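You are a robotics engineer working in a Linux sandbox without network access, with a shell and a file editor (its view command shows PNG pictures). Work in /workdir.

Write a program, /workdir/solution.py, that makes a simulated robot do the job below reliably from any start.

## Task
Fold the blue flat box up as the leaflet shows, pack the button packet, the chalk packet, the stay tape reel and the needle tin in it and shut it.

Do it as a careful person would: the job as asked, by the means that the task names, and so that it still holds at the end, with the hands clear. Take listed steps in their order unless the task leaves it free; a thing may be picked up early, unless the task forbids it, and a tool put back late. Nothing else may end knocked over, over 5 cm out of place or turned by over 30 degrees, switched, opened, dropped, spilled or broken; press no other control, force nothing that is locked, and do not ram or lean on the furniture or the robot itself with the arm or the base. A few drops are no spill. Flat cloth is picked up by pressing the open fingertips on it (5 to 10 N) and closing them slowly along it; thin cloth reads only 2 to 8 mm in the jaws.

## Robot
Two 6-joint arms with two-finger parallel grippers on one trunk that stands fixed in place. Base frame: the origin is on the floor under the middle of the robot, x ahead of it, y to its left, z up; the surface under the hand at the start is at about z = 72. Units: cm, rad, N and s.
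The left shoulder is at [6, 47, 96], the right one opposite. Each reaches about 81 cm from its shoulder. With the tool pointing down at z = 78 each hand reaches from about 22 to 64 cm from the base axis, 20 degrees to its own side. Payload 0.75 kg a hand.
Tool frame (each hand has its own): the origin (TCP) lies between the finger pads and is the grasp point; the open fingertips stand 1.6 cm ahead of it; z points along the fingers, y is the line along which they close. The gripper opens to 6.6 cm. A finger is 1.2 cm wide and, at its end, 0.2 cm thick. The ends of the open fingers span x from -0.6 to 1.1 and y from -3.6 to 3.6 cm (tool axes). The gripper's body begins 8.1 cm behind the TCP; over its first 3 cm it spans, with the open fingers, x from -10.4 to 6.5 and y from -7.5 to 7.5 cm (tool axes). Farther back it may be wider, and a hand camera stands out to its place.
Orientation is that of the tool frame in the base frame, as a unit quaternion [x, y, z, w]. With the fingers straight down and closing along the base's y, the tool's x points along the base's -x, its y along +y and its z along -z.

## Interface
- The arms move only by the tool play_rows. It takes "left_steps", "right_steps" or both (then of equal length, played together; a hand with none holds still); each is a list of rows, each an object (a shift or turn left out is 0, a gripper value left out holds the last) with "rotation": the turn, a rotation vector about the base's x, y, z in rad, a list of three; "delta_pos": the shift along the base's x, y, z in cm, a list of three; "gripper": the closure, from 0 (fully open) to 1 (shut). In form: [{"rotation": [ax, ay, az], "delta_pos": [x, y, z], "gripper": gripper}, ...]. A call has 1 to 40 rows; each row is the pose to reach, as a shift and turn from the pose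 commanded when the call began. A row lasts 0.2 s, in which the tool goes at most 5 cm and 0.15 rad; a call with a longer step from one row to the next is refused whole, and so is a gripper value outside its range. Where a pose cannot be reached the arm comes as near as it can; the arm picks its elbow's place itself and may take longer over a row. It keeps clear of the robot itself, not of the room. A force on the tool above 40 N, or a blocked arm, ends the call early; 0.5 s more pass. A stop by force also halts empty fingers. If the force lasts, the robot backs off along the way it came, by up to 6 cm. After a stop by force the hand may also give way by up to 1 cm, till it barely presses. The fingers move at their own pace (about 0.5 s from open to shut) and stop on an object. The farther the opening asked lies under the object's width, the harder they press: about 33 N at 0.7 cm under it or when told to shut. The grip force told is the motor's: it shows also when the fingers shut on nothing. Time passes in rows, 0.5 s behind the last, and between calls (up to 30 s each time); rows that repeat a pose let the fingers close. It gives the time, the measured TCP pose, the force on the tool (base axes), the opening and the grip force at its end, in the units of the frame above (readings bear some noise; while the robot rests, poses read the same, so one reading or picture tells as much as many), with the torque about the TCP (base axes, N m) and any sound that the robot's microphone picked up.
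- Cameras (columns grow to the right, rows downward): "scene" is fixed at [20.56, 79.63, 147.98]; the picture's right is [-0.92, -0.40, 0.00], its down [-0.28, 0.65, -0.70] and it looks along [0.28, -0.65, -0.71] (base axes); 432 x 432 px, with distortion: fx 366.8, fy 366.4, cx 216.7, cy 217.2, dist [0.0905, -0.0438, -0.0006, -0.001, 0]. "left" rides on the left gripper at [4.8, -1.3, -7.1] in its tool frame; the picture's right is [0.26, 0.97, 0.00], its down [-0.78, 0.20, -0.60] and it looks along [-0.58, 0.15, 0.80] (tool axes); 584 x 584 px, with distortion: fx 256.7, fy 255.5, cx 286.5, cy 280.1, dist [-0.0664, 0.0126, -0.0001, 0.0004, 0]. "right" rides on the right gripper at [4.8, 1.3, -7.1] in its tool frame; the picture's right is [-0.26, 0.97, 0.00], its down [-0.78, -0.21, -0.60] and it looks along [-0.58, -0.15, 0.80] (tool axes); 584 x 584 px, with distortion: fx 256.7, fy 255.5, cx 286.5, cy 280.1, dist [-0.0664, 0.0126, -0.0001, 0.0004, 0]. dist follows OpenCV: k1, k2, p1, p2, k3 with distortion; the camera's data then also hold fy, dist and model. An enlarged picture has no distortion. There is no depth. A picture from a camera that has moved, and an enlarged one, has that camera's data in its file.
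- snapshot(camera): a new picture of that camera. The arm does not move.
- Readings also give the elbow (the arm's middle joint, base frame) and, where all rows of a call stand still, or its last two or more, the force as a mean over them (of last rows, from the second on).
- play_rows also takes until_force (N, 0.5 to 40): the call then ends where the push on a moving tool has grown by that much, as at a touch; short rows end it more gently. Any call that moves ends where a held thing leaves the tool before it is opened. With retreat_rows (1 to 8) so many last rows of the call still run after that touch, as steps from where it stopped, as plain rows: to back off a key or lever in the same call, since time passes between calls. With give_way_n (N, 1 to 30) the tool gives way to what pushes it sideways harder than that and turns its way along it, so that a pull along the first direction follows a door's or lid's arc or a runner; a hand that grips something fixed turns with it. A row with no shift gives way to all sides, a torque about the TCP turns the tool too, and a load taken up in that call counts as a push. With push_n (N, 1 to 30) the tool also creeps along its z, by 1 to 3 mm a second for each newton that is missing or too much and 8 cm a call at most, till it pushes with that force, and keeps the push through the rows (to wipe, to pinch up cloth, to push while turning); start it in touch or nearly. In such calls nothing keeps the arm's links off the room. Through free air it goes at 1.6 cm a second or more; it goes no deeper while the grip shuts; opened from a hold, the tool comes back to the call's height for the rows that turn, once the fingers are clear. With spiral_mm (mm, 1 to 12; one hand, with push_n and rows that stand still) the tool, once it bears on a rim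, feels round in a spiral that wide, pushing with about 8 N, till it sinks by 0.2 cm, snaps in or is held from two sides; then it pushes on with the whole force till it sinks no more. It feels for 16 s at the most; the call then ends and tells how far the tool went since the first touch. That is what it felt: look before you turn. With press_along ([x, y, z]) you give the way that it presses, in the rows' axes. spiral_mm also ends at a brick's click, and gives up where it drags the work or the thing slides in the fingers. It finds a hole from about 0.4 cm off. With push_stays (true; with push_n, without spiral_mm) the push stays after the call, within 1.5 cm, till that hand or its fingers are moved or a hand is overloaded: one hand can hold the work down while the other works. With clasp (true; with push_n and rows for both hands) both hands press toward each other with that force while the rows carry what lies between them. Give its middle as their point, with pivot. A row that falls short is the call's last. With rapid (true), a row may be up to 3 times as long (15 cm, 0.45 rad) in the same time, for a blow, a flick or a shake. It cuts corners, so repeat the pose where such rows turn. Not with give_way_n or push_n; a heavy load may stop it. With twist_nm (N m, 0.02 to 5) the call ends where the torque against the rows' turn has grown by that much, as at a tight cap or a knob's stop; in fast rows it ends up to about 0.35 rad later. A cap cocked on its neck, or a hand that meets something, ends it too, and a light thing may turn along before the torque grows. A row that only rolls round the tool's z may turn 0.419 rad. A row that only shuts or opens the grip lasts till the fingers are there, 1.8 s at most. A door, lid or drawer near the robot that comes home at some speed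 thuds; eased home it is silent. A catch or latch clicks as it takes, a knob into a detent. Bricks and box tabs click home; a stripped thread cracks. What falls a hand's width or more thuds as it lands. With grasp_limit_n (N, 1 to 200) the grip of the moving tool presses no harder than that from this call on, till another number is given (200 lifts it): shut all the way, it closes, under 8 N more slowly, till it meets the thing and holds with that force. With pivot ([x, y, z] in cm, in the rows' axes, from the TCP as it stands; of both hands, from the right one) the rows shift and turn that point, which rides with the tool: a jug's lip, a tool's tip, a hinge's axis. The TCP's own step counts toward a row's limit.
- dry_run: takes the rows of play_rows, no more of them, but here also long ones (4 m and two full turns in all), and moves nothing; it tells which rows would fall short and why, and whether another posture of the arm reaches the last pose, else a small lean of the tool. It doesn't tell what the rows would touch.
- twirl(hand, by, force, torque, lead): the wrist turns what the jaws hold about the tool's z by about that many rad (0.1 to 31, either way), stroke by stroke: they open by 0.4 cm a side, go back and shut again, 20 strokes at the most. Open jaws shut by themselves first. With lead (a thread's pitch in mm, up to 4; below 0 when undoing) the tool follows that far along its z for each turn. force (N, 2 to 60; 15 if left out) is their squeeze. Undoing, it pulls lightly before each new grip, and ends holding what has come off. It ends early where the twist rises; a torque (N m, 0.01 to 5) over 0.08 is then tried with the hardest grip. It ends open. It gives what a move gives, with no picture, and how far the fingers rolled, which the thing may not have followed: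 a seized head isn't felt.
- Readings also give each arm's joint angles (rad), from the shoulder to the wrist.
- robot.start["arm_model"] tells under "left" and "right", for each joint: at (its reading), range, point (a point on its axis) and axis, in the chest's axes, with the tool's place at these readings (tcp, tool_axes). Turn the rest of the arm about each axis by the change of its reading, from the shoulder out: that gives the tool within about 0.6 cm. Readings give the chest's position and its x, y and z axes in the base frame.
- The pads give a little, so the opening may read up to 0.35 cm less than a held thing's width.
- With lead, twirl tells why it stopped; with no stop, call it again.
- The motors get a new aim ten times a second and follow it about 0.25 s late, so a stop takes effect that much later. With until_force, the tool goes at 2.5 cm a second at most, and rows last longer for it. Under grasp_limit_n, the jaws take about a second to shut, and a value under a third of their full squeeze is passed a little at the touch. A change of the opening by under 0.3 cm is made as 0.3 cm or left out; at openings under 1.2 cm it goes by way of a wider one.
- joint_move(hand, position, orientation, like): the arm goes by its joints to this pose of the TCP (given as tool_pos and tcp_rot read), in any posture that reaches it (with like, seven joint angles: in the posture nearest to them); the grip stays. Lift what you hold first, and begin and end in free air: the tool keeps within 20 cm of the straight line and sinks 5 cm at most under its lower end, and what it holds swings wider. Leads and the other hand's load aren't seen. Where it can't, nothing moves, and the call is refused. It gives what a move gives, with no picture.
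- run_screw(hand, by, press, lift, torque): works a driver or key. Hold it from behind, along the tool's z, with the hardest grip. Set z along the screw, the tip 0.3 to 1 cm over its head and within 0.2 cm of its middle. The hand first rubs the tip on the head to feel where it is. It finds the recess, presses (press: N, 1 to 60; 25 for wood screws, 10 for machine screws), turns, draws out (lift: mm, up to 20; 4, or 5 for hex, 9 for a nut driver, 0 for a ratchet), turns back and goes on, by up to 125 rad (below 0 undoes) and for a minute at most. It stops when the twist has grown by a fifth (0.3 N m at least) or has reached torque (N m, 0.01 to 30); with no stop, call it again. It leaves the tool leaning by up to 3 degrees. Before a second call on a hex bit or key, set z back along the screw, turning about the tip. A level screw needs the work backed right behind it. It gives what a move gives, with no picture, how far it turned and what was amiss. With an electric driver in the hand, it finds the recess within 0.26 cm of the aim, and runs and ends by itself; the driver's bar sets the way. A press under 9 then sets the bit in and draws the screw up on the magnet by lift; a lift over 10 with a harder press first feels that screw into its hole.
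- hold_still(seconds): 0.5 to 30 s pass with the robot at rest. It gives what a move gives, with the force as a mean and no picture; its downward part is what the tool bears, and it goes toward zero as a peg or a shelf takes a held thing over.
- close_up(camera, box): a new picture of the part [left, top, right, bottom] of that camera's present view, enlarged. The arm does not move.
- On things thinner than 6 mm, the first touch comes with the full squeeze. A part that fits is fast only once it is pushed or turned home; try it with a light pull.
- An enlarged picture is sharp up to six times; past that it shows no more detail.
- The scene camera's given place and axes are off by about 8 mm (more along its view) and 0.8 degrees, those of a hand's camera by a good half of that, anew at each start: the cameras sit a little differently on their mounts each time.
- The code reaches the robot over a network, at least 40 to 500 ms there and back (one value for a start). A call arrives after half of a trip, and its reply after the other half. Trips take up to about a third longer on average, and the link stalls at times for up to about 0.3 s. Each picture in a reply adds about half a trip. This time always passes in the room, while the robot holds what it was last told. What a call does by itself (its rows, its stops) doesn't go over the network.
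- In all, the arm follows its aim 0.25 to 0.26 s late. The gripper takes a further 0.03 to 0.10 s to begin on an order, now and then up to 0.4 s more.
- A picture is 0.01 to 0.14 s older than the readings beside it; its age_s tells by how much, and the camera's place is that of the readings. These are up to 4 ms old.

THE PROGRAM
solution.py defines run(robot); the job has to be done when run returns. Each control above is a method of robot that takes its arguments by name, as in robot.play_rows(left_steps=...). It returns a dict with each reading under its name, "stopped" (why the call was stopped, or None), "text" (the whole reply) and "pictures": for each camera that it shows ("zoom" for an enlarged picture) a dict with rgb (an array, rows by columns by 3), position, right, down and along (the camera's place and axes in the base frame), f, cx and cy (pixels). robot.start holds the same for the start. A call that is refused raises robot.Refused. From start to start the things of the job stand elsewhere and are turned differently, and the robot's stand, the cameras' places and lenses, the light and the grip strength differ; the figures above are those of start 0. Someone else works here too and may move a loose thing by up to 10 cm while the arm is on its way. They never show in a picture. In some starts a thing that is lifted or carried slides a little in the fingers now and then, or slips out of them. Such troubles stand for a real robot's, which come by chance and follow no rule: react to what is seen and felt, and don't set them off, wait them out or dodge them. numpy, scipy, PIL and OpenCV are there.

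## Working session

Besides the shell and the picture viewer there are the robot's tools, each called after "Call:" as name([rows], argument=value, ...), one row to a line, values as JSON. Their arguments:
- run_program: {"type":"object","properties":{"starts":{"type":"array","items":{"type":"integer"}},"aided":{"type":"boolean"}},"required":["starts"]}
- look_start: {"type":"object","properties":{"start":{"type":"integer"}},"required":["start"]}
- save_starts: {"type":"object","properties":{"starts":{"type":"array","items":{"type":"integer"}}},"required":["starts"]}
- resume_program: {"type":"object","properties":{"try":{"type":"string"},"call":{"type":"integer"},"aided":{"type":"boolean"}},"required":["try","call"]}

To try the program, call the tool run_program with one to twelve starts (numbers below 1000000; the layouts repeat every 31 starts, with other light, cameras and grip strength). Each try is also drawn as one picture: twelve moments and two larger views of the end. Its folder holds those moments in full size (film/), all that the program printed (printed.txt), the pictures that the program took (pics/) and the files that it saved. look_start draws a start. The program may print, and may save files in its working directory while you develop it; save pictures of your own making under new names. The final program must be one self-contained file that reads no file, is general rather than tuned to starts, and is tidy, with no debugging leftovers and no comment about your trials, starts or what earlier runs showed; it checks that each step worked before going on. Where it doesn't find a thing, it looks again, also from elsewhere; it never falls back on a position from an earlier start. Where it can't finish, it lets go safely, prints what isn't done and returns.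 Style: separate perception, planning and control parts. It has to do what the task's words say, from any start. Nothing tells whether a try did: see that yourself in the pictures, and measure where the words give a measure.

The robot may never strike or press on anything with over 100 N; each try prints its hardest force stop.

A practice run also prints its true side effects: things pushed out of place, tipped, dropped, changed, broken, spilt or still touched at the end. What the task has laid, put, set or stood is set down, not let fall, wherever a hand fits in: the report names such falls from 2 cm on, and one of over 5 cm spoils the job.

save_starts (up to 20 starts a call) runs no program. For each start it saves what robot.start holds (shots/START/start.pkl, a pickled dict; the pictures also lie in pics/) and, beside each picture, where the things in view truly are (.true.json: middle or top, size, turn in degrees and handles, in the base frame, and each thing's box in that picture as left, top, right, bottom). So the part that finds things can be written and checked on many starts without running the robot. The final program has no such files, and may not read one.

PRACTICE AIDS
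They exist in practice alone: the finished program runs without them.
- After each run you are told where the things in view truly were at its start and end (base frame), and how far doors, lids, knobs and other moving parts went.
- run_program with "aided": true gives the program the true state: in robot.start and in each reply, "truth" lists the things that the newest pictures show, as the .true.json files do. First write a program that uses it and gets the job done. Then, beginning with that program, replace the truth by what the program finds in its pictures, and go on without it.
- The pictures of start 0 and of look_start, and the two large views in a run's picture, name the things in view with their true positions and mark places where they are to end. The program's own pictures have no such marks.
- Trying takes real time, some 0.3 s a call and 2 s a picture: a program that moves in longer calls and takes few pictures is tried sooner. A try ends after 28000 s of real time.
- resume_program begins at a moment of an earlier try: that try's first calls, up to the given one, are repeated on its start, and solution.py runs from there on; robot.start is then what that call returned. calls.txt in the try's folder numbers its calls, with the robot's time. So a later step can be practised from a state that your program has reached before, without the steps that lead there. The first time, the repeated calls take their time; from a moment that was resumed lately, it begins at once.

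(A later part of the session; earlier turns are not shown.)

```bash
cd /workdir && ls -la . src dev && wc -l src/*.py dev/*.py
```

```text
.:
total 148
drwxr-xr-x  9 agent agent  4096 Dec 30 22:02 .
drwxr-xr-x 22 root  root   4096 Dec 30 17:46 ..
drwxr-xr-x  2 agent agent  4096 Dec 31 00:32 dev
-rwxr-xr-x  1 agent agent   735 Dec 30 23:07 mk.py
-rwxr-xr-x  1 agent agent    48 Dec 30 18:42 mk.sh
drwxr-xr-x  2 agent agent  4096 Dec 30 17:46 pics
drwxr-xr-x 47 agent agent  4096 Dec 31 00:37 runs
-rwxr-xr-x  1 agent agent  1387 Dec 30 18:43 sheet.py
drwxr-xr-x 22 agent agent  4096 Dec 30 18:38 shots
-rw-r--r--  1 agent agent 90383 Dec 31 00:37 solution.py
drwxr-xr-x  2 agent agent  4096 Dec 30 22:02 src
drwxr-xr-x  3 agent agent  4096 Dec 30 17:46 start0
drwxr-xr-x  2 agent agent  4096 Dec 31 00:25 tmp

dev:
total 76
drwxr-xr-x 2 agent agent  4096 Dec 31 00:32 .
drwxr-xr-x 9 agent agent  4096 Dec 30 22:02 ..
-rw-r--r-- 1 agent agent 10619 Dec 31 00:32 common.py
-rw-r--r-- 1 agent agent  4767 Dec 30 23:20 dev.py
-rw-r--r-- 1 agent agent   573 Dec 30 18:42 e1.py
-rw-r--r-- 1 agent agent   952 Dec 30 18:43 e2.py
-rw-r--r-- 1 agent agent  1186 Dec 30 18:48 e3.py
-rw-r--r-- 1 agent agent  1376 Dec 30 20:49 e4.py
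-rw-r--r-- 1 agent agent  1247 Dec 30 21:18 e5.py
-rw-r--r-- 1 agent agent  1185 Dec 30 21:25 e6.py
-rw-r--r-- 1 agent agent   984 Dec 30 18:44 kin.py
-rw-r--r-- 1 agent agent  5261 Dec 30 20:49 lab.py
-rw-r--r-- 1 agent agent  1086 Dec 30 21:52 off.py
-rw-r--r-- 1 agent agent  2867 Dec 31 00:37 x.py
-rw-r--r-- 1 agent agent  1658 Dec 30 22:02 x1.py

src:
total 80
drwxr-xr-x 2 agent agent 4096 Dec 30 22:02 .
drwxr-xr-x 9 agent agent 4096 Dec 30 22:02 ..
-rw-r--r-- 1 agent agent 3031 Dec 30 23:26 a_base.py
-rw-r--r-- 1 agent agent 4190 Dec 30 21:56 b_carton.py
-rw-r--r-- 1 agent agent 4357 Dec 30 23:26 c_robot.py
-rw-r--r-- 1 agent agent 9020 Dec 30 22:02 d_vision.py
-rw-r--r-- 1 agent agent 6919 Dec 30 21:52 e_tracker.py
-rw-r--r-- 1 agent agent 5129 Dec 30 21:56 f_search.py
-rw-r--r-- 1 agent agent 5339 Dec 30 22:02 h_reach.py
-rw-r--r-- 1 agent agent 5204 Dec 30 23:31 k_arm.py
-rw-r--r-- 1 agent agent 4346 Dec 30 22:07 m_bench.py
  105 src/a_base.py
   98 src/b_carton.py
   93 src/c_robot.py
  165 src/d_vision.py
  121 src/e_tracker.py
  105 src/f_search.py
  107 src/h_reach.py
  122 src/k_arm.py
   85 src/m_bench.py
  137 dev/common.py
   73 dev/dev.py
   10 dev/e1.py
   17 dev/e2.py
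   25 dev/e3.py
   26 dev/e4.py
   25 dev/e5.py
   20 dev/e6.py
   18 dev/kin.py
   96 dev/lab.py
   14 dev/off.py
   31 dev/x.py
   25 dev/x1.py
 1518 total
```

```bash
cd /workdir && cat src/a_base.py src/b_carton.py src/c_robot.py
```

```text
import copy

import cv2
import numpy as np
from scipy.spatial.transform import Rotation

# ---------------------------------------------------------------- geometry

EX, EY, EZ = np.eye(3)


def unit(v):
    v = np.asarray(v, float)
    return v / np.linalg.norm(v)


def turn(rotvec):
    return cv2.Rodrigues(np.asarray(rotvec, float))[0]


def turn_deg(axis, degrees):
    return turn(unit(axis) * np.radians(degrees))


def rotvec_of(matrix):
    return Rotation.from_matrix(matrix).as_rotvec()


def sind(degrees):
    return np.sin(np.radians(degrees))


def cosd(degrees):
    return np.cos(np.radians(degrees))


def wrap_deg(degrees):
    return (degrees + 180.0) % 360.0 - 180.0


def axes_from(z, y):
    """The frame with this z whose y is as near as may be to the given one."""
    z = unit(z)
    y = unit(np.asarray(y, float) - z * np.dot(y, z))
    return np.column_stack([np.cross(y, z), y, z])


class Pose:
    """A rigid placement: position p and axes R."""

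    def __init__(self, p=(0, 0, 0), R=None):
        self.p = np.array(p, float)
        self.R = np.eye(3) if R is None else np.array(R, float)

    def __matmul__(self, other):
        return Pose(self.p + self.R @ other.p, self.R @ other.R)

    def __call__(self, points):
        return np.asarray(points, float) @ self.R.T + self.p

    def inverse(self):
        return Pose(-self.R.T @ self.p, self.R.T)

    def shifted(self, shift):
        return Pose(self.p + shift, self.R)

    def toward(self, other, share):
        spin = turn(share * rotvec_of(other.R @ self.R.T))
        return Pose(self.p + share * (other.p - self.p), spin @ self.R)

    @property
    def yaw(self):
        return np.degrees(np.arctan2(self.R[1, 0], self.R[0, 0]))

    @staticmethod
    def about(point, rotvec):
        R = turn(rotvec)
        return Pose(point - R @ point, R)


def anticlockwise(polygon):
    polygon = np.array(polygon, float)
    return polygon if cv2.contourArea(np.float32(polygon), True) > 0 else polygon[::-1]


def inside_polygon(points, polygon):
    """Which of the 2D points lie in the convex, counter-clockwise polygon, as depth inside it."""
    along = np.roll(polygon, -1, 0) - polygon
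    inward = np.column_stack([-along[:, 1], along[:, 0]]) / np.linalg.norm(along, axis=1)[:, None]
    return (points @ inward.T - (polygon * inward).sum(1)).min(1)


def pose_gap(a, b):
    """Distance in cm, with a degree of turn counting as a millimetre."""
    return float(np.hypot(np.linalg.norm(a.p - b.p), 0.1 * np.degrees(np.linalg.norm(rotvec_of(a.R @ b.R.T)))))


def densified(poses, step, turn_step=None):
    """The way through the poses, less the first, in steps of at most so many cm and a matching turn."""
    path = []
    for a, b in zip(poses, poses[1:]):
        angle = np.linalg.norm(rotvec_of(a.R @ b.R.T))
        count = int(max(np.linalg.norm(b.p - a.p) / step, angle / (turn_step or min(0.12, 0.12 * step)))) + 1
        path += [a.toward(b, share) for share in np.arange(1, count + 1) / count]
    return path


# ---------------------------------------------------------------- the carton's design

TABLE_Z = 72.0
CARD = 0.3


class Panel:
    """One stiff piece of the blank, in the blank's flat coordinates (x across, y toward the lid)."""

    def __init__(self, parent, hinge, out, outline):
        self.parent = parent
        self.hinge = np.array([*hinge, 0.0])
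        self.out = np.array([*out, 0.0])
        self.axis = np.cross(self.out, EZ)
        self.outline = anticlockwise(outline)
        self.length = float((self.outline @ self.out[:2]).max() - self.hinge @ self.out)


def mirrored(points, sign):
    return [(sign * x, y) for x, y in points]


def both_halves(points):
    return list(points) + mirrored(points, -1)[::-1]


def design_panels():
    panels = {
        "floor": Panel(None, (0, 0), (0, 1), both_halves([(9.15, -7.4), (9.15, 7.4)])),
        "front wall": Panel("floor", (0, -7.4), (0, -1), both_halves([(9.2, -12.1), (9.2, -7.4)])),
        "wall top": Panel("front wall", (0, -12.1), (0, -1), both_halves([(8.8, -12.8), (8.8, -12.1)])),
        "inner wall": Panel("wall top", (0, -12.8), (0, -1), both_halves([(8.55, -17.27), (8.83, -12.8)])),
        "back wall": Panel("floor", (0, 7.4), (0, 1), both_halves([(9.15, 7.4), (9.15, 12.1)])),
        "lid": Panel("back wall", (0, 12.1), (0, 1), both_halves([(8.75, 12.1), (8.75, 25.85)])),
        "lid flap": Panel("lid", (0, 25.85), (0, 1), both_halves([(8.2, 25.85), (7.15, 29.85)])),
    }
    for name, s in (("left", -1), ("right", 1)):
        panels[name + " side"] = Panel("floor", (s * 9.15, 0), (s, 0), mirrored(
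            [(9.15, -7.05), (13.85, -7.05), (13.85, 7.05), (9.15, 7.05)], s))
        panels[name + " front ear"] = Panel(name + " side", (s * 11.55, -7.05), (0, -1), mirrored(
            [(9.45, -7.05), (9.45, -13.05), (12.7, -13.05), (13.7, -11.0), (13.7, -7.05)], s))
        panels[name + " back ear"] = Panel(name + " side", (s * 11.55, 7.05), (0, 1), mirrored(
            [(9.5, 7.05), (13.7, 7.05), (13.7, 10.5), (12.7, 12.45), (9.5, 12.45)], s))
        panels[name + " lid wing"] = Panel("lid", (s * 8.7, 19.0), (s, 0), mirrored(
            [(8.7, 12.7), (9.4, 12.8), (10.2, 13.3), (11.0, 14.2), (11.8, 15.4), (12.6, 17.0),
             (12.6, 23.7), (8.7, 25.2)], s))
    return panels


PANELS = design_panels()
FOLDS = [name for name in PANELS if name != "floor"]
TAB_SPAN = (3.2, 6.85)
SLOTS = [np.array(mirrored([(3.2, -6.95), (6.85, -6.95), (6.85, -6.5), (3.2, -6.5)], s)) for s in (-1, 1)]


def lineage(name):
    """The creases between the floor and this panel."""
    return [] if name == "floor" else lineage(PANELS[name].parent) + [name]


def hinge_frame(name, along=0.0):
    """In flat coordinates: origin on the crease, x out over the panel, z out of its inner face."""
    panel = PANELS[name]
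    return Pose(panel.hinge + along * panel.axis, np.column_stack([panel.out, -panel.axis, EZ]))


class Carton:
    """Where the carton is (pose of its floor's mid-plane) and how far each crease is folded."""

    def __init__(self, pose, angles=None):
        self.pose = pose
        self.angles = {name: 0.0 for name in FOLDS}
        self.angles.update(angles or {})

    @staticmethod
    def on_table(x, y, yaw, angles=None):
        return Carton(Pose([x, y, TABLE_Z + CARD / 2], turn_deg(EZ, yaw)), angles)

    def changed(self, angles=None, pose=None):
        return Carton(pose or self.pose, {**self.angles, **(angles or {})})

    def placements(self):
        """For each panel, the pose that takes its flat coordinates to the base frame."""
        placed = {"floor": self.pose}
        for name in FOLDS:
            panel = PANELS[name]
            placed[name] = placed[panel.parent] @ Pose.about(panel.hinge, panel.axis * np.radians(self.angles[name]))
        return placed

    def crease(self, name, along=0.0):
        """The crease's frame in the base frame, as it rides on the parent panel."""
        return self.placements()[PANELS[name].parent] @ hinge_frame(name, along)

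    def corners(self):
        placed = self.placements()
        return {name: placed[name](np.pad(PANELS[name].outline, ((0, 0), (0, 1)))) for name in PANELS}


# ---------------------------------------------------------------- the robot's design

JOINTS = [0, 1, 3, 4, 5, 6]
JOINT_STIFFNESS = np.array([45.0, 265.0, 227.0, 30.0, 45.0, 10.0])
ROW_SHIFT, ROW_TURN = 4.8, 0.145
FULL_OPENING = 6.6
TIP_X, TIP_Z = 0.3, 1.6
FINGER_SECTIONS = [(TIP_Z, -0.2, 0.8, 0.2), (-2.5, -1.1, 1.9, 1.7), (-6.6, -1.8, 3.2, 3.3)]


def finger_corners(opening, side):
    """Corners of one wedge-shaped finger in the tool frame, from the tip back."""
    return np.array([[x, side * (opening / 2 + out), z] for z, low, high, thick in FINGER_SECTIONS
                     for x, out in ((high, 0), (low, 0), (low, thick), (high, thick))])


def spin(axis, angles):
    """Turns about the y (1) or z (2) axis for an array of angles."""
    a, b = (axis + 1) % 3, (axis + 2) % 3
    R = np.zeros(np.shape(angles) + (3, 3))
    R[..., axis, axis] = 1
    R[..., a, a] = R[..., b, b] = np.cos(angles)
    R[..., b, a] = np.sin(angles)
    R[..., a, b] = -R[..., b, a]
    return R


class Linkage:
    """An arm with a swivel, two pitch joints and a roll-pitch-roll wrist."""

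    def __init__(self, model, chest):
        points, at = np.array(model["point"])[JOINTS], np.array(model["at"])[JOINTS]
        self.low, self.high = np.array(model["range"])[JOINTS].T
        self.sense = np.sign(model["axis"][0][2])
        self.shoulder = points[1] + chest
        self.upper = (spin(2, self.sense * at[0]) @ spin(1, at[1])).T @ (points[2] - points[1]) * [1, 0, 1]
        self.fore = np.linalg.norm(points[4] - points[2])
        self.hand = np.linalg.norm(model["tcp"] - points[4])

    def chain(self, q):
        """The tool's pose, with a point on each joint's axis and that axis."""
        R, point, points, axes = np.eye(3), self.shoulder, [], []
        links = [0 * EZ, self.upper, self.fore * EZ, 0 * EZ, 0 * EZ, self.hand * EZ]
        for angle, axis, link in zip(q, self.sense * np.outer([1, 0, 0, 1, 0, 1], EZ) + np.outer(
                [0, 1, 1, 0, 1, 0], EY), links):
            points.append(point)
            axes.append(R @ axis)
            R = R @ turn(axis * angle)
            point = point + R @ link
        return Pose(point, R), np.array(points), np.array(axes)

    def tool(self, q):
        return self.chain(q)[0]

    def solve(self, p, R):
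        """Joint angles for arrays of poses (elbow up, wrist bent forward) and the spare reach in cm."""
        span = p - self.hand * R[..., 2] - self.shoulder
        far, upper = np.linalg.norm(span, axis=-1), np.linalg.norm(self.upper)
        bearing = np.arctan2(span[..., 1], span[..., 0])
        slope = np.arctan2(np.hypot(span[..., 0], span[..., 1]), span[..., 2])
        rise = np.arccos(np.clip((upper ** 2 + far ** 2 - self.fore ** 2) / (2 * upper * far), -1, 1))
        fall = np.arccos(np.clip((self.fore ** 2 + far ** 2 - upper ** 2) / (2 * self.fore * far), -1, 1))
        pitch = slope - rise - np.arctan2(self.upper[0], self.upper[2])
        M = np.swapaxes(spin(2, bearing) @ spin(1, slope + fall), -1, -2) @ R
        q = np.stack([self.sense * bearing, pitch, slope + fall - pitch,
                      self.sense * np.arctan2(M[..., 1, 2], M[..., 0, 2]),
                      np.arccos(np.clip(M[..., 2, 2], -1, 1)),
                      self.sense * np.arctan2(M[..., 2, 1], -M[..., 2, 0])], -1)
        return q, upper + self.fore - far

    @staticmethod
    def flipped(q):
        """The other wrist posture for the same pose."""
        q = q * [1, 1, 1, 1, -1, 1] + [0, 0, 0, np.pi, 0, np.pi]
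        return (q + np.pi) % (2 * np.pi) - np.pi

    def nearest(self, q, like):
        """Of the postures equal to q, the one nearest to like; rolls may come out past their limits."""
        options = [like + (option - like + np.pi) % (2 * np.pi) - np.pi for option in (q, self.flipped(q))]
        first = np.abs(options[0] - like).sum(-1) <= np.abs(options[1] - like).sum(-1)
        return np.where(first[..., None], *options)

    def track(self, p, R, start):
        """Joint angles along paths (second last axis of p), carried on from the start posture."""
        q, spare = self.solve(p, R)
        for step in range(q.shape[-2]):
            q[..., step, :] = start = self.nearest(q[..., step, :], start)
        return q, spare

    def slack(self, q):
        return np.minimum(q - self.low, self.high - q).min(-1)
```

```bash
cd /workdir && cat src/d_vision.py src/e_tracker.py src/f_search.py
```

```text
# ---------------------------------------------------------------- perception: pictures and edges

def disc(radius):
    return cv2.getStructuringElement(cv2.MORPH_ELLIPSE, (2 * radius + 1, 2 * radius + 1))


def sample(image, pixels, outside=0.0):
    pixels = np.float32(np.clip(pixels, -1e4, 1e4))
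    return cv2.remap(image, pixels[..., 0], pixels[..., 1], cv2.INTER_LINEAR, borderValue=outside)


class Picture:
    """A camera picture with its lens, and maps of what is card and what is robot."""

    def __init__(self, camera, data, joints=None):
        self.camera, self.joints, self.rgb = camera, joints, data["rgb"]
        self.pose = Pose(data["position"], axes_from(data["along"], data["down"]))
        self.focal = np.array([data["f"], data.get("fy", data["f"])])
        self.centre = np.array([data["cx"], data["cy"]])
        self.dist = np.array(data.get("dist", np.zeros(5)), float)
        self.size = np.array(self.rgb.shape[1::-1])
        self.smooth = cv2.GaussianBlur(np.float32(self.rgb), (0, 0), 0.8)
        red, green, blue = cv2.split(self.smooth)
        self.blue = blue - (red + green) / 2
        self.card = np.float32((blue > 1.04 * green + 1) & (blue + 6 > 1.4 * (red + 6)))
        self.chroma = self.smooth.max(-1) - self.smooth.min(-1)
        self.hidden = self.fingers = np.zeros_like(self.blue)
        grey = np.uint8((self.smooth.max(-1) < 115) & (self.chroma < 0.14 * self.smooth.max(-1) + 6))
        self.hide(cv2.morphologyEx(grey, cv2.MORPH_OPEN, disc(5)), 3)

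    def hide(self, mask, margin):
        self.hidden = np.maximum(self.hidden, cv2.dilate(mask, disc(margin)))

    def hide_fingers(self, mount, opening, margin):
        mask = np.zeros(self.blue.shape, np.uint8)
        for side in (-1, 1):
            corners = finger_corners(opening, side)
            edges = np.linspace(corners[:-4], corners[4:], 6).reshape(-1, 3)
            edges = edges[mount.inverse()(edges)[:, 2] > 1.0]
            outline = np.vstack([self.project(edges, mount), [self.centre + [400 * side, 400]]])
            cv2.fillConvexPoly(mask, cv2.convexHull(np.int32(outline)), 1)
        self.fingers = np.float32(mask)
        self.hide(mask, margin)

    def project(self, points, pose):
        """Pixels of points; far outside the picture for what is not ahead of the lens."""
        local = pose.inverse()(points)
        flat = local[..., :2] / np.maximum(local[..., 2:], 1e-3)
        r2 = np.minimum((flat ** 2).sum(-1, keepdims=True), 4.0)
        return flat * (1 + self.dist[0] * r2 + self.dist[1] * r2 ** 2) * self.focal + self.centre

    def slopes(self, points, pose):
        """Pixel change per cm of the points' motion."""
        pixels = self.project(points, pose)
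        return np.stack([self.project(points + 0.01 * e, pose) - pixels for e in np.eye(3)], -1) * 100

    def rays(self, pixels, pose):
        bent = (np.asarray(pixels, float) - self.centre) / self.focal
        flat = bent
        for _ in range(8):
            r2 = (flat ** 2).sum(-1, keepdims=True)
            flat = bent / (1 + self.dist[0] * r2 + self.dist[1] * r2 ** 2)
        return np.concatenate([flat, np.ones_like(r2)], -1) @ pose.R.T

    def in_view(self, pixels, margin=0):
        return ((pixels >= margin) & (pixels < self.size - 1 - margin)).all(-1)


def design_rim(spacing=0.45):
    """Points along all panel edges: panel, place, outward direction and the panel across a crease."""
    names, rim = list(PANELS), []
    for name, panel in PANELS.items():
        joined = [other for other in names if PANELS[other].parent == name or panel.parent == other]
        holes = [anticlockwise(slot)[::-1] for slot in SLOTS] if name == "floor" else []
        for outline in [panel.outline] + holes:
            for a, b in zip(outline, np.roll(outline, -1, 0)):
                count = int(np.linalg.norm(b - a) / spacing)
                outward = unit([b[1] - a[1], a[0] - b[0]])
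                for share in (np.arange(count) + 0.5) / max(count, 1):
                    point = a + share * (b - a)
                    if name == "inner wall" and outward[1] < -0.9 and TAB_SPAN[0] < abs(point[0]) < TAB_SPAN[1]:
                        continue
                    across = [other for other in joined
                              if inside_polygon((point + 0.05 * outward)[None], PANELS[other].outline)[0] > 0]
                    rim.append((names.index(name), [*point, 0], [*outward, 0], names.index((across + [name])[0])))
    return [np.array(column) for column in zip(*rim)]


RIM_PANEL, RIM_POINT, RIM_OUTWARD, RIM_ACROSS = design_rim()
RIM_MOVED_BY = np.array([[fold in lineage(name) for fold in FOLDS] for name in PANELS])[RIM_PANEL]


def visible_rim(carton, eye):
    """The rim points at which a blue face ends as seen from the eye: indices, places, outward steps, normals."""
    placed = list(carton.placements().values())
    R, p = np.array([q.R for q in placed]), np.array([q.p for q in placed])
    facing = np.sign(((eye - p) * R[:, :, 2]).sum(1))
    normal = R[RIM_PANEL, :, 2] * facing[RIM_PANEL, None]
    points = np.einsum("nij,nj->ni", R[RIM_PANEL], RIM_POINT) + p[RIM_PANEL] + normal * CARD / 2
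    outward = np.einsum("nij,nj->ni", R[RIM_PANEL], RIM_OUTWARD)
    sight = eye - points
    keep = (RIM_ACROSS == RIM_PANEL) | (facing[RIM_ACROSS] != facing[RIM_PANEL])
    keep &= (sight * normal).sum(1) > 0.12 * np.linalg.norm(sight, axis=1)
    for index, (panel, pose) in enumerate(zip(PANELS.values(), placed)):
        start, way = pose.inverse()(points), sight @ pose.R
        share = (facing[index] * CARD / 2 - start[:, 2]) / np.where(np.abs(way[:, 2]) < 1e-6, 1e-6, way[:, 2])
        hit = start[:, :2] + share[:, None] * way[:, :2]
        blocks = (share * np.linalg.norm(sight, axis=1) > 0.25) & (share < 1) & (RIM_PANEL != index)
        keep &= ~(blocks & (inside_polygon(hit, panel.outline) > -0.15))
    chosen = np.flatnonzero(keep)
    return chosen, points[chosen], outward[chosen], normal[chosen]


def find_edges(picture, pixels, normals, reach):
    """How far along each normal the blue really ends (nan where no clear edge lies within reach)."""
    steps = np.arange(-reach - 3.0, reach + 3.5)
    line = pixels[:, None] + steps[None, :, None] * normals[:, None]
    blue, card, hidden = sample(picture.blue, line), sample(picture.card, line), sample(picture.hidden, line, 1.0)
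    drop = blue[:, 1:-3] - blue[:, 3:-1]
    level = np.maximum(np.maximum(blue[:, :-4], blue[:, 1:-3]), 12.0)
    clear = (drop > 0.25 * level) & (np.maximum(card[:, :-4], card[:, 1:-3]) > 0.5)
    clear &= np.maximum(hidden[:, :-4], hidden[:, 4:]) < 0.1
    peak = clear[:, 1:-1] & (drop[:, 1:-1] >= drop[:, :-2]) & (drop[:, 1:-1] > drop[:, 2:])
    places = steps[3:-3]
    best = np.where(peak, np.abs(places), np.inf).argmin(1)
    rows = np.arange(len(pixels))
    before, top, after = drop[rows, best], drop[rows, best + 1], drop[rows, best + 2]
    fine = 0.5 * (before - after) / np.minimum(before - 2 * top + after, -1e-3)
    return np.where(peak[rows, best], places[best] + fine, np.nan)


def edge_evidence(picture, camera, carton, reach):
    """Rim points in open view: indices, places, pixel change per cm of their motion, pixel misses."""
    chosen, points, outward, faces = visible_rim(carton, camera.p)
    pixels = picture.project(points, camera)
    seen = picture.in_view(pixels, 4) & (sample(picture.hidden, pixels[None], 1.0)[0] < 0.1)
    chosen, points, outward, faces, pixels = (a[seen] for a in (chosen, points, outward, faces, pixels))
    if len(chosen) == 0:
        return chosen, points, points, np.zeros(0)
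    slopes = picture.slopes(points, camera)
    along = np.einsum("nij,nj->ni", slopes, np.cross(faces, outward))
    normals = along[:, ::-1] * [1, -1] / (np.linalg.norm(along, axis=1, keepdims=True) + 1e-9)
    normals *= np.sign((np.einsum("nij,nj->ni", slopes, outward) * normals).sum(1))[:, None]
    return chosen, points, np.einsum("ni,nij->nj", normals, slopes), find_edges(picture, pixels, normals, reach)


def find_fingertips(pictures, mount):
    """Tool points and pixels of the open fingers' foremost corners, from pictures with changing backdrops."""
    chroma = np.median([picture.chroma for picture in pictures], 0)
    found = []
    for side in (-1, 1):
        corners = finger_corners(FULL_OPENING, side)
        apex, low, back = pictures[0].project(corners[[0, 1, 7]], mount)
        ahead = unit(unit(apex - low) + unit(apex - back))
        left, top = np.int32(apex) - 45
        window = chroma[top:top + 90, left:left + 90]
        grey = np.uint8(window < np.percentile(window, [5, 75]).mean())
        _, labels, stats, _ = cv2.connectedComponentsWithStats(grey)
        pixels = np.argwhere(labels == 1 + stats[1:, cv2.CC_STAT_AREA].argmax())[:, ::-1] + [left, top]
        foremost = pixels[np.argsort(pixels @ ahead)[-3:]].mean(0) + 1.2 * ahead
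        if np.linalg.norm(foremost - apex) < 38:
            found.append((corners[0], foremost))
    return found


# ---------------------------------------------------------------- perception: calibration and tracking

BLOCK = {"left": slice(0, 12), "right": slice(12, 24), "scene": slice(24, 30)}
PLACE, ANGLES, UNKNOWNS = slice(30, 36), slice(36, 36 + len(FOLDS)), 36 + len(FOLDS)
HAND_SPREAD = [*np.radians([0.6, 0.6, 0.8, 2.0, 2.0, 3.0]), 0.45, 0.45, 0.45, *np.radians([0.4] * 3)]
SCENE_SPREAD = [1.0, 1.0, 1.0, *np.radians([0.8] * 3)]
SHAKE_SPREAD = np.array([0.05, 0.05, 0.05, *np.radians([0.1] * 3)])


class Tracker:
    """One joint estimate of the arms' joint offsets, the cameras' mounts and the carton's state."""

    def __init__(self, linkages, mounts):
        self.linkages, self.mounts = linkages, mounts
        self.errors = np.zeros(30)
        self.carton = Carton.on_table(0, 0, 0)
        self.cov = np.diag(np.square([*HAND_SPREAD, *HAND_SPREAD, *SCENE_SPREAD, 3, 3, 0.1, 1e-3, 1e-3, 0.1,
                                      *[2e-3] * len(FOLDS)]))

    def offsets(self, hand):
        return self.errors[BLOCK[hand]][:6]

    def mount(self, hand):
        error = self.errors[BLOCK[hand]]
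        return Pose(self.mounts[hand].p + error[6:9], turn(error[9:]) @ self.mounts[hand].R)

    def camera(self, picture):
        """Where the picture was really taken, and how that pose moves with the calibration."""
        error = self.errors[BLOCK[picture.camera]]
        if picture.camera == "scene":
            return Pose(picture.pose.p + error[:3], turn(error[3:]) @ picture.pose.R), np.eye(6)
        linkage = self.linkages[picture.camera]
        tool, points, axes = linkage.chain(picture.joints + error[:6])
        told = linkage.tool(picture.joints).inverse() @ picture.pose
        pose = tool @ Pose(told.p + error[6:9], turn(error[9:]) @ told.R)
        by_joints = np.vstack([np.cross(axes, pose.p - points).T, axes.T])
        return pose, np.hstack([by_joints, np.kron(np.eye(2), tool.R)])

    def expect(self, carton, shift, yaw, folds):
        """Take the carton to be about like this, give or take cm, degrees and degrees for the named folds."""
        self.carton = carton
        spread = np.zeros(UNKNOWNS)
        spread[PLACE] = shift, shift, 0, 0, 0, np.radians(yaw)
        spread[ANGLES] = np.radians([folds.get(name, 0.0) for name in FOLDS])
        self.cov = self.cov + np.diag(spread ** 2)

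    def doubt(self, name):
        return np.degrees(np.sqrt(np.diag(self.cov)[ANGLES][FOLDS.index(name)]))

    def apply(self, errors, carton, change):
        self.errors = errors + change[:30]
        pose = Pose(carton.pose.p + change[PLACE][:3], turn(change[PLACE][3:]) @ carton.pose.R)
        angles = {name: carton.angles[name] + step for name, step in zip(FOLDS, np.degrees(change[ANGLES]))}
        self.carton = Carton(pose, angles)

    def edge_rows(self, picture, shake, reach):
        """Linear equations from one picture: by the unknowns, by its own shake, and the misses."""
        camera, by_errors = self.camera(picture)
        camera = Pose(camera.p + shake[:3], turn(shake[3:]) @ camera.R)
        chosen, points, slopes, misses = edge_evidence(picture, camera, self.carton, reach)
        found = np.isfinite(misses)
        chosen, points, slopes, misses = chosen[found], points[found], slopes[found], misses[found]
        by_camera = -np.hstack([slopes, np.cross(points - camera.p, slopes)])
        rows = np.zeros((len(misses), UNKNOWNS))
        rows[:, BLOCK[picture.camera]] = by_camera @ by_errors
        rows[:, PLACE] = np.hstack([slopes, np.cross(points - self.carton.pose.p, slopes)])
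        placed = self.carton.placements()
        hinges = np.array([placed[name](PANELS[name].hinge) for name in FOLDS])
        axes = np.array([placed[name].R @ PANELS[name].axis for name in FOLDS])
        swing = np.cross(axes, points[:, None] - hinges)
        rows[:, ANGLES] = np.einsum("nfi,ni->nf", swing, slopes) * RIM_MOVED_BY[chosen]
        return rows, by_camera, misses

    def fit(self, pictures, reaches, guess=None):
        """Correct everything by the carton's edges, seeking them within ever fewer pixels."""
        errors, carton, prior = self.errors, self.carton, np.linalg.inv(self.cov)
        state = np.zeros(UNKNOWNS + 6 * len(pictures))
        if guess is not None:
            state[PLACE] = np.r_[guess.pose.p - carton.pose.p, rotvec_of(guess.pose.R @ carton.pose.R.T)]
            state[ANGLES] = np.radians([guess.angles[name] - carton.angles[name] for name in FOLDS])
        stiffness = np.diag(np.r_[np.zeros(UNKNOWNS), np.tile(SHAKE_SPREAD ** -2, len(pictures))])
        stiffness[:UNKNOWNS, :UNKNOWNS] = prior
        for reach in reaches:
            self.apply(errors, carton, state)
            blocks, misses = [], []
            for index, picture in enumerate(pictures):
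                own = slice(UNKNOWNS + 6 * index, UNKNOWNS + 6 * index + 6)
                rows, by_camera, miss = self.edge_rows(picture, state[own], reach)
                blocks.append(np.pad(rows, ((0, 0), (0, 6 * len(pictures)))))
                blocks[-1][:, own] = by_camera
                misses.append(miss)
            rows, misses, step = np.vstack(blocks), np.concatenate(misses), np.zeros(len(state))
            for _ in range(4):
                weights = 1 / (1 + ((misses - rows @ step) / (0.3 * reach)) ** 2) / (1.0 + 0.4 * reach) ** 2
                information = stiffness + rows.T @ (rows * weights[:, None])
                step = np.linalg.solve(information, rows.T @ (weights * misses) - stiffness @ state)
            state = state + step
        self.apply(errors, carton, state)
        self.cov = np.linalg.inv(information)[:UNKNOWNS, :UNKNOWNS]

    def fit_fingertips(self, hand, pictures):
        """Correct a hand camera's mount by where it shows the fingertips."""
        for point, pixel in find_fingertips(pictures, self.mount(hand)):
            mount = self.mount(hand)
            slopes = pictures[0].slopes(point[None], mount)[0]
            rows = np.zeros((2, UNKNOWNS))
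            rows[:, BLOCK[hand]][:, 6:] = -np.hstack([slopes, np.cross(point - mount.p, slopes)])
            gain = self.cov @ rows.T @ np.linalg.inv(rows @ self.cov @ rows.T + 1.2 ** 2 * np.eye(2))
            self.apply(self.errors, self.carton, gain @ (pixel - pictures[0].project(point, mount)))
            self.cov = self.cov - gain @ rows @ self.cov

    def agreement(self, pictures, carton=None, fold=None):
        """How many rim points (of those that a fold moves) lie on an edge, and how many should show."""
        hits = total = 0
        for picture in pictures:
            chosen, _, _, misses = edge_evidence(picture, self.camera(picture)[0], carton or self.carton, 3)
            counted = RIM_MOVED_BY[chosen, FOLDS.index(fold)] if fold else np.ones(len(chosen), bool)
            hits, total = hits + (np.abs(misses[counted]) < 2.5).sum(), total + counted.sum()
        return hits, total


# ---------------------------------------------------------------- perception: finding the carton

CELL = 0.5
GRID_X, GRID_Y = np.meshgrid(np.arange(-10, 100, CELL), np.arange(-70, 90, CELL))
GRID_ORIGIN = np.array([GRID_X[0, 0], GRID_Y[0, 0]])


def seen_from_above(picture, camera, image, height=TABLE_Z, outside=0.0):
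    """A map of the picture laid out on the level grid at this height."""
    points = np.stack([GRID_X, GRID_Y, np.full_like(GRID_X, height)], -1)
    pixels = picture.project(points, camera)
    sight = points - camera.p
    pixels[sight @ camera.R[:, 2] < 0.45 * np.linalg.norm(sight, axis=-1)] = -9
    return sample(image, pixels, outside)


def blank_guesses(tracker, pictures):
    """The two likeliest poses of the flat blank, end for end; none if too little of it shows."""
    votes = np.zeros(GRID_X.shape, np.float32)
    for picture in pictures:
        vote = (2 * picture.card - 1) * (1 - picture.hidden)
        votes += seen_from_above(picture, tracker.camera(picture)[0], vote) / len(pictures)
    half, matches = int(32 / CELL), []
    padded = np.pad(votes, half)
    for yaw in np.arange(-180, 180, 4.0):
        shape = np.zeros((2 * half + 1, 2 * half + 1), np.float32)
        for corners in Carton.on_table(0, 0, yaw).corners().values():
            cv2.fillConvexPoly(shape, np.int32((corners[:, :2] / CELL + half) * 16), 1.0, shift=4)
        _, score, _, cell = cv2.minMaxLoc(cv2.matchTemplate(padded, shape, cv2.TM_CCORR))
        matches.append((score / shape.sum(), yaw, np.array(cell) * CELL + GRID_ORIGIN))
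    best = max(matches, key=lambda match: match[0])
    other = max((m for m in matches if abs(wrap_deg(m[1] - best[1])) > 120), key=lambda match: match[0])
    return [Carton.on_table(*place, yaw) for _, yaw, place in (best, other)] if best[0] > 0.15 else []


class Silhouettes:
    """Scores how well a carton's outline covers the blue in some pictures."""

    SHRINK = 3

    def __init__(self, tracker, pictures):
        self.views = [(picture, tracker.camera(picture)[0], cv2.resize(
            (2 * picture.card - 1) * (1 - picture.hidden), None, fx=1 / self.SHRINK, fy=1 / self.SHRINK,
            interpolation=cv2.INTER_AREA)) for picture in pictures]

    def score(self, carton):
        outlines = [np.linspace(c, np.roll(c, -1, 0), 3, endpoint=False, axis=1).reshape(-1, 3)
                    for c in carton.corners().values()]
        points, cuts = np.vstack(outlines), np.cumsum([len(outline) for outline in outlines])[:-1]
        total = 0.0
        for picture, camera, votes in self.views:
            pixels = np.clip((picture.project(points, camera) + 0.5) / self.SHRINK - 0.5, -1e3, 1e3)
            shape = np.zeros(votes.shape, np.uint8)
            for outline in np.split(np.int32(pixels * 16), cuts):
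                cv2.fillPoly(shape, [outline], 1, shift=4)
            total += votes[shape > 0].sum()
        return total

    def climb(self, carton, folds, steps=(4.0, 2.0, 1.0, 0.5, 0.25)):
        """The best cover near this carton, by shifting it, turning it and bending the named folds."""
        def varied(base, kind, amount):
            if kind in FOLDS:
                return base.changed({kind: base.angles[kind] + 6 * amount})
            shift, yaw = {"x": (EX, 0), "y": (EY, 0), "yaw": (0 * EX, 3)}[kind]
            return base.changed(pose=Pose(base.pose.p + amount * shift, turn_deg(EZ, yaw * amount) @ base.pose.R))

        best = self.score(carton)
        for step in steps:
            for _ in range(8):
                before = best
                for kind in ["x", "y", "yaw"] + (list(folds) if step <= 2.0 else []):
                    for trial in (varied(carton, kind, step), varied(carton, kind, -step)):
                        score = self.score(trial)
                        if score > best + 3:
                            best, carton = score, trial
                            break
                if best == before:
                    break
        return carton


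def scan_fold(tracker, pictures, carton, name, span):
    """The carton with one fold set to where its edges show best."""
    def merit(angle):
        hits, total = tracker.agreement(pictures, carton.changed({name: angle}), name)
        return (hits - 0.35 * total) - 4 * ((angle - tracker.carton.angles[name]) / span) ** 2

    angles = tracker.carton.angles[name] + np.arange(-span, span + 1, 3.0)
    return carton.changed({name: max(angles[(angles > -25) & (angles < 185)], key=merit)})


def follow_carton(tracker, pictures):
    """Bring the tracker up to date with new pictures; gives the share of the rim that it then finds."""
    loose = [name for name in FOLDS if tracker.doubt(name) > 4]
    guess = Silhouettes(tracker, pictures).climb(tracker.carton, loose)
    trial = copy.copy(tracker)
    trial.fit(pictures, (10, 7, 5, 3), guess)
    guess = trial.carton
    for name in loose:
        guess = scan_fold(tracker, pictures, guess, name, min(3 * tracker.doubt(name), 75))
    tracker.fit(pictures, (6, 5, 4, 3, 3), guess)
    hits, total = tracker.agreement(pictures)
    return hits / max(total, 60)
```

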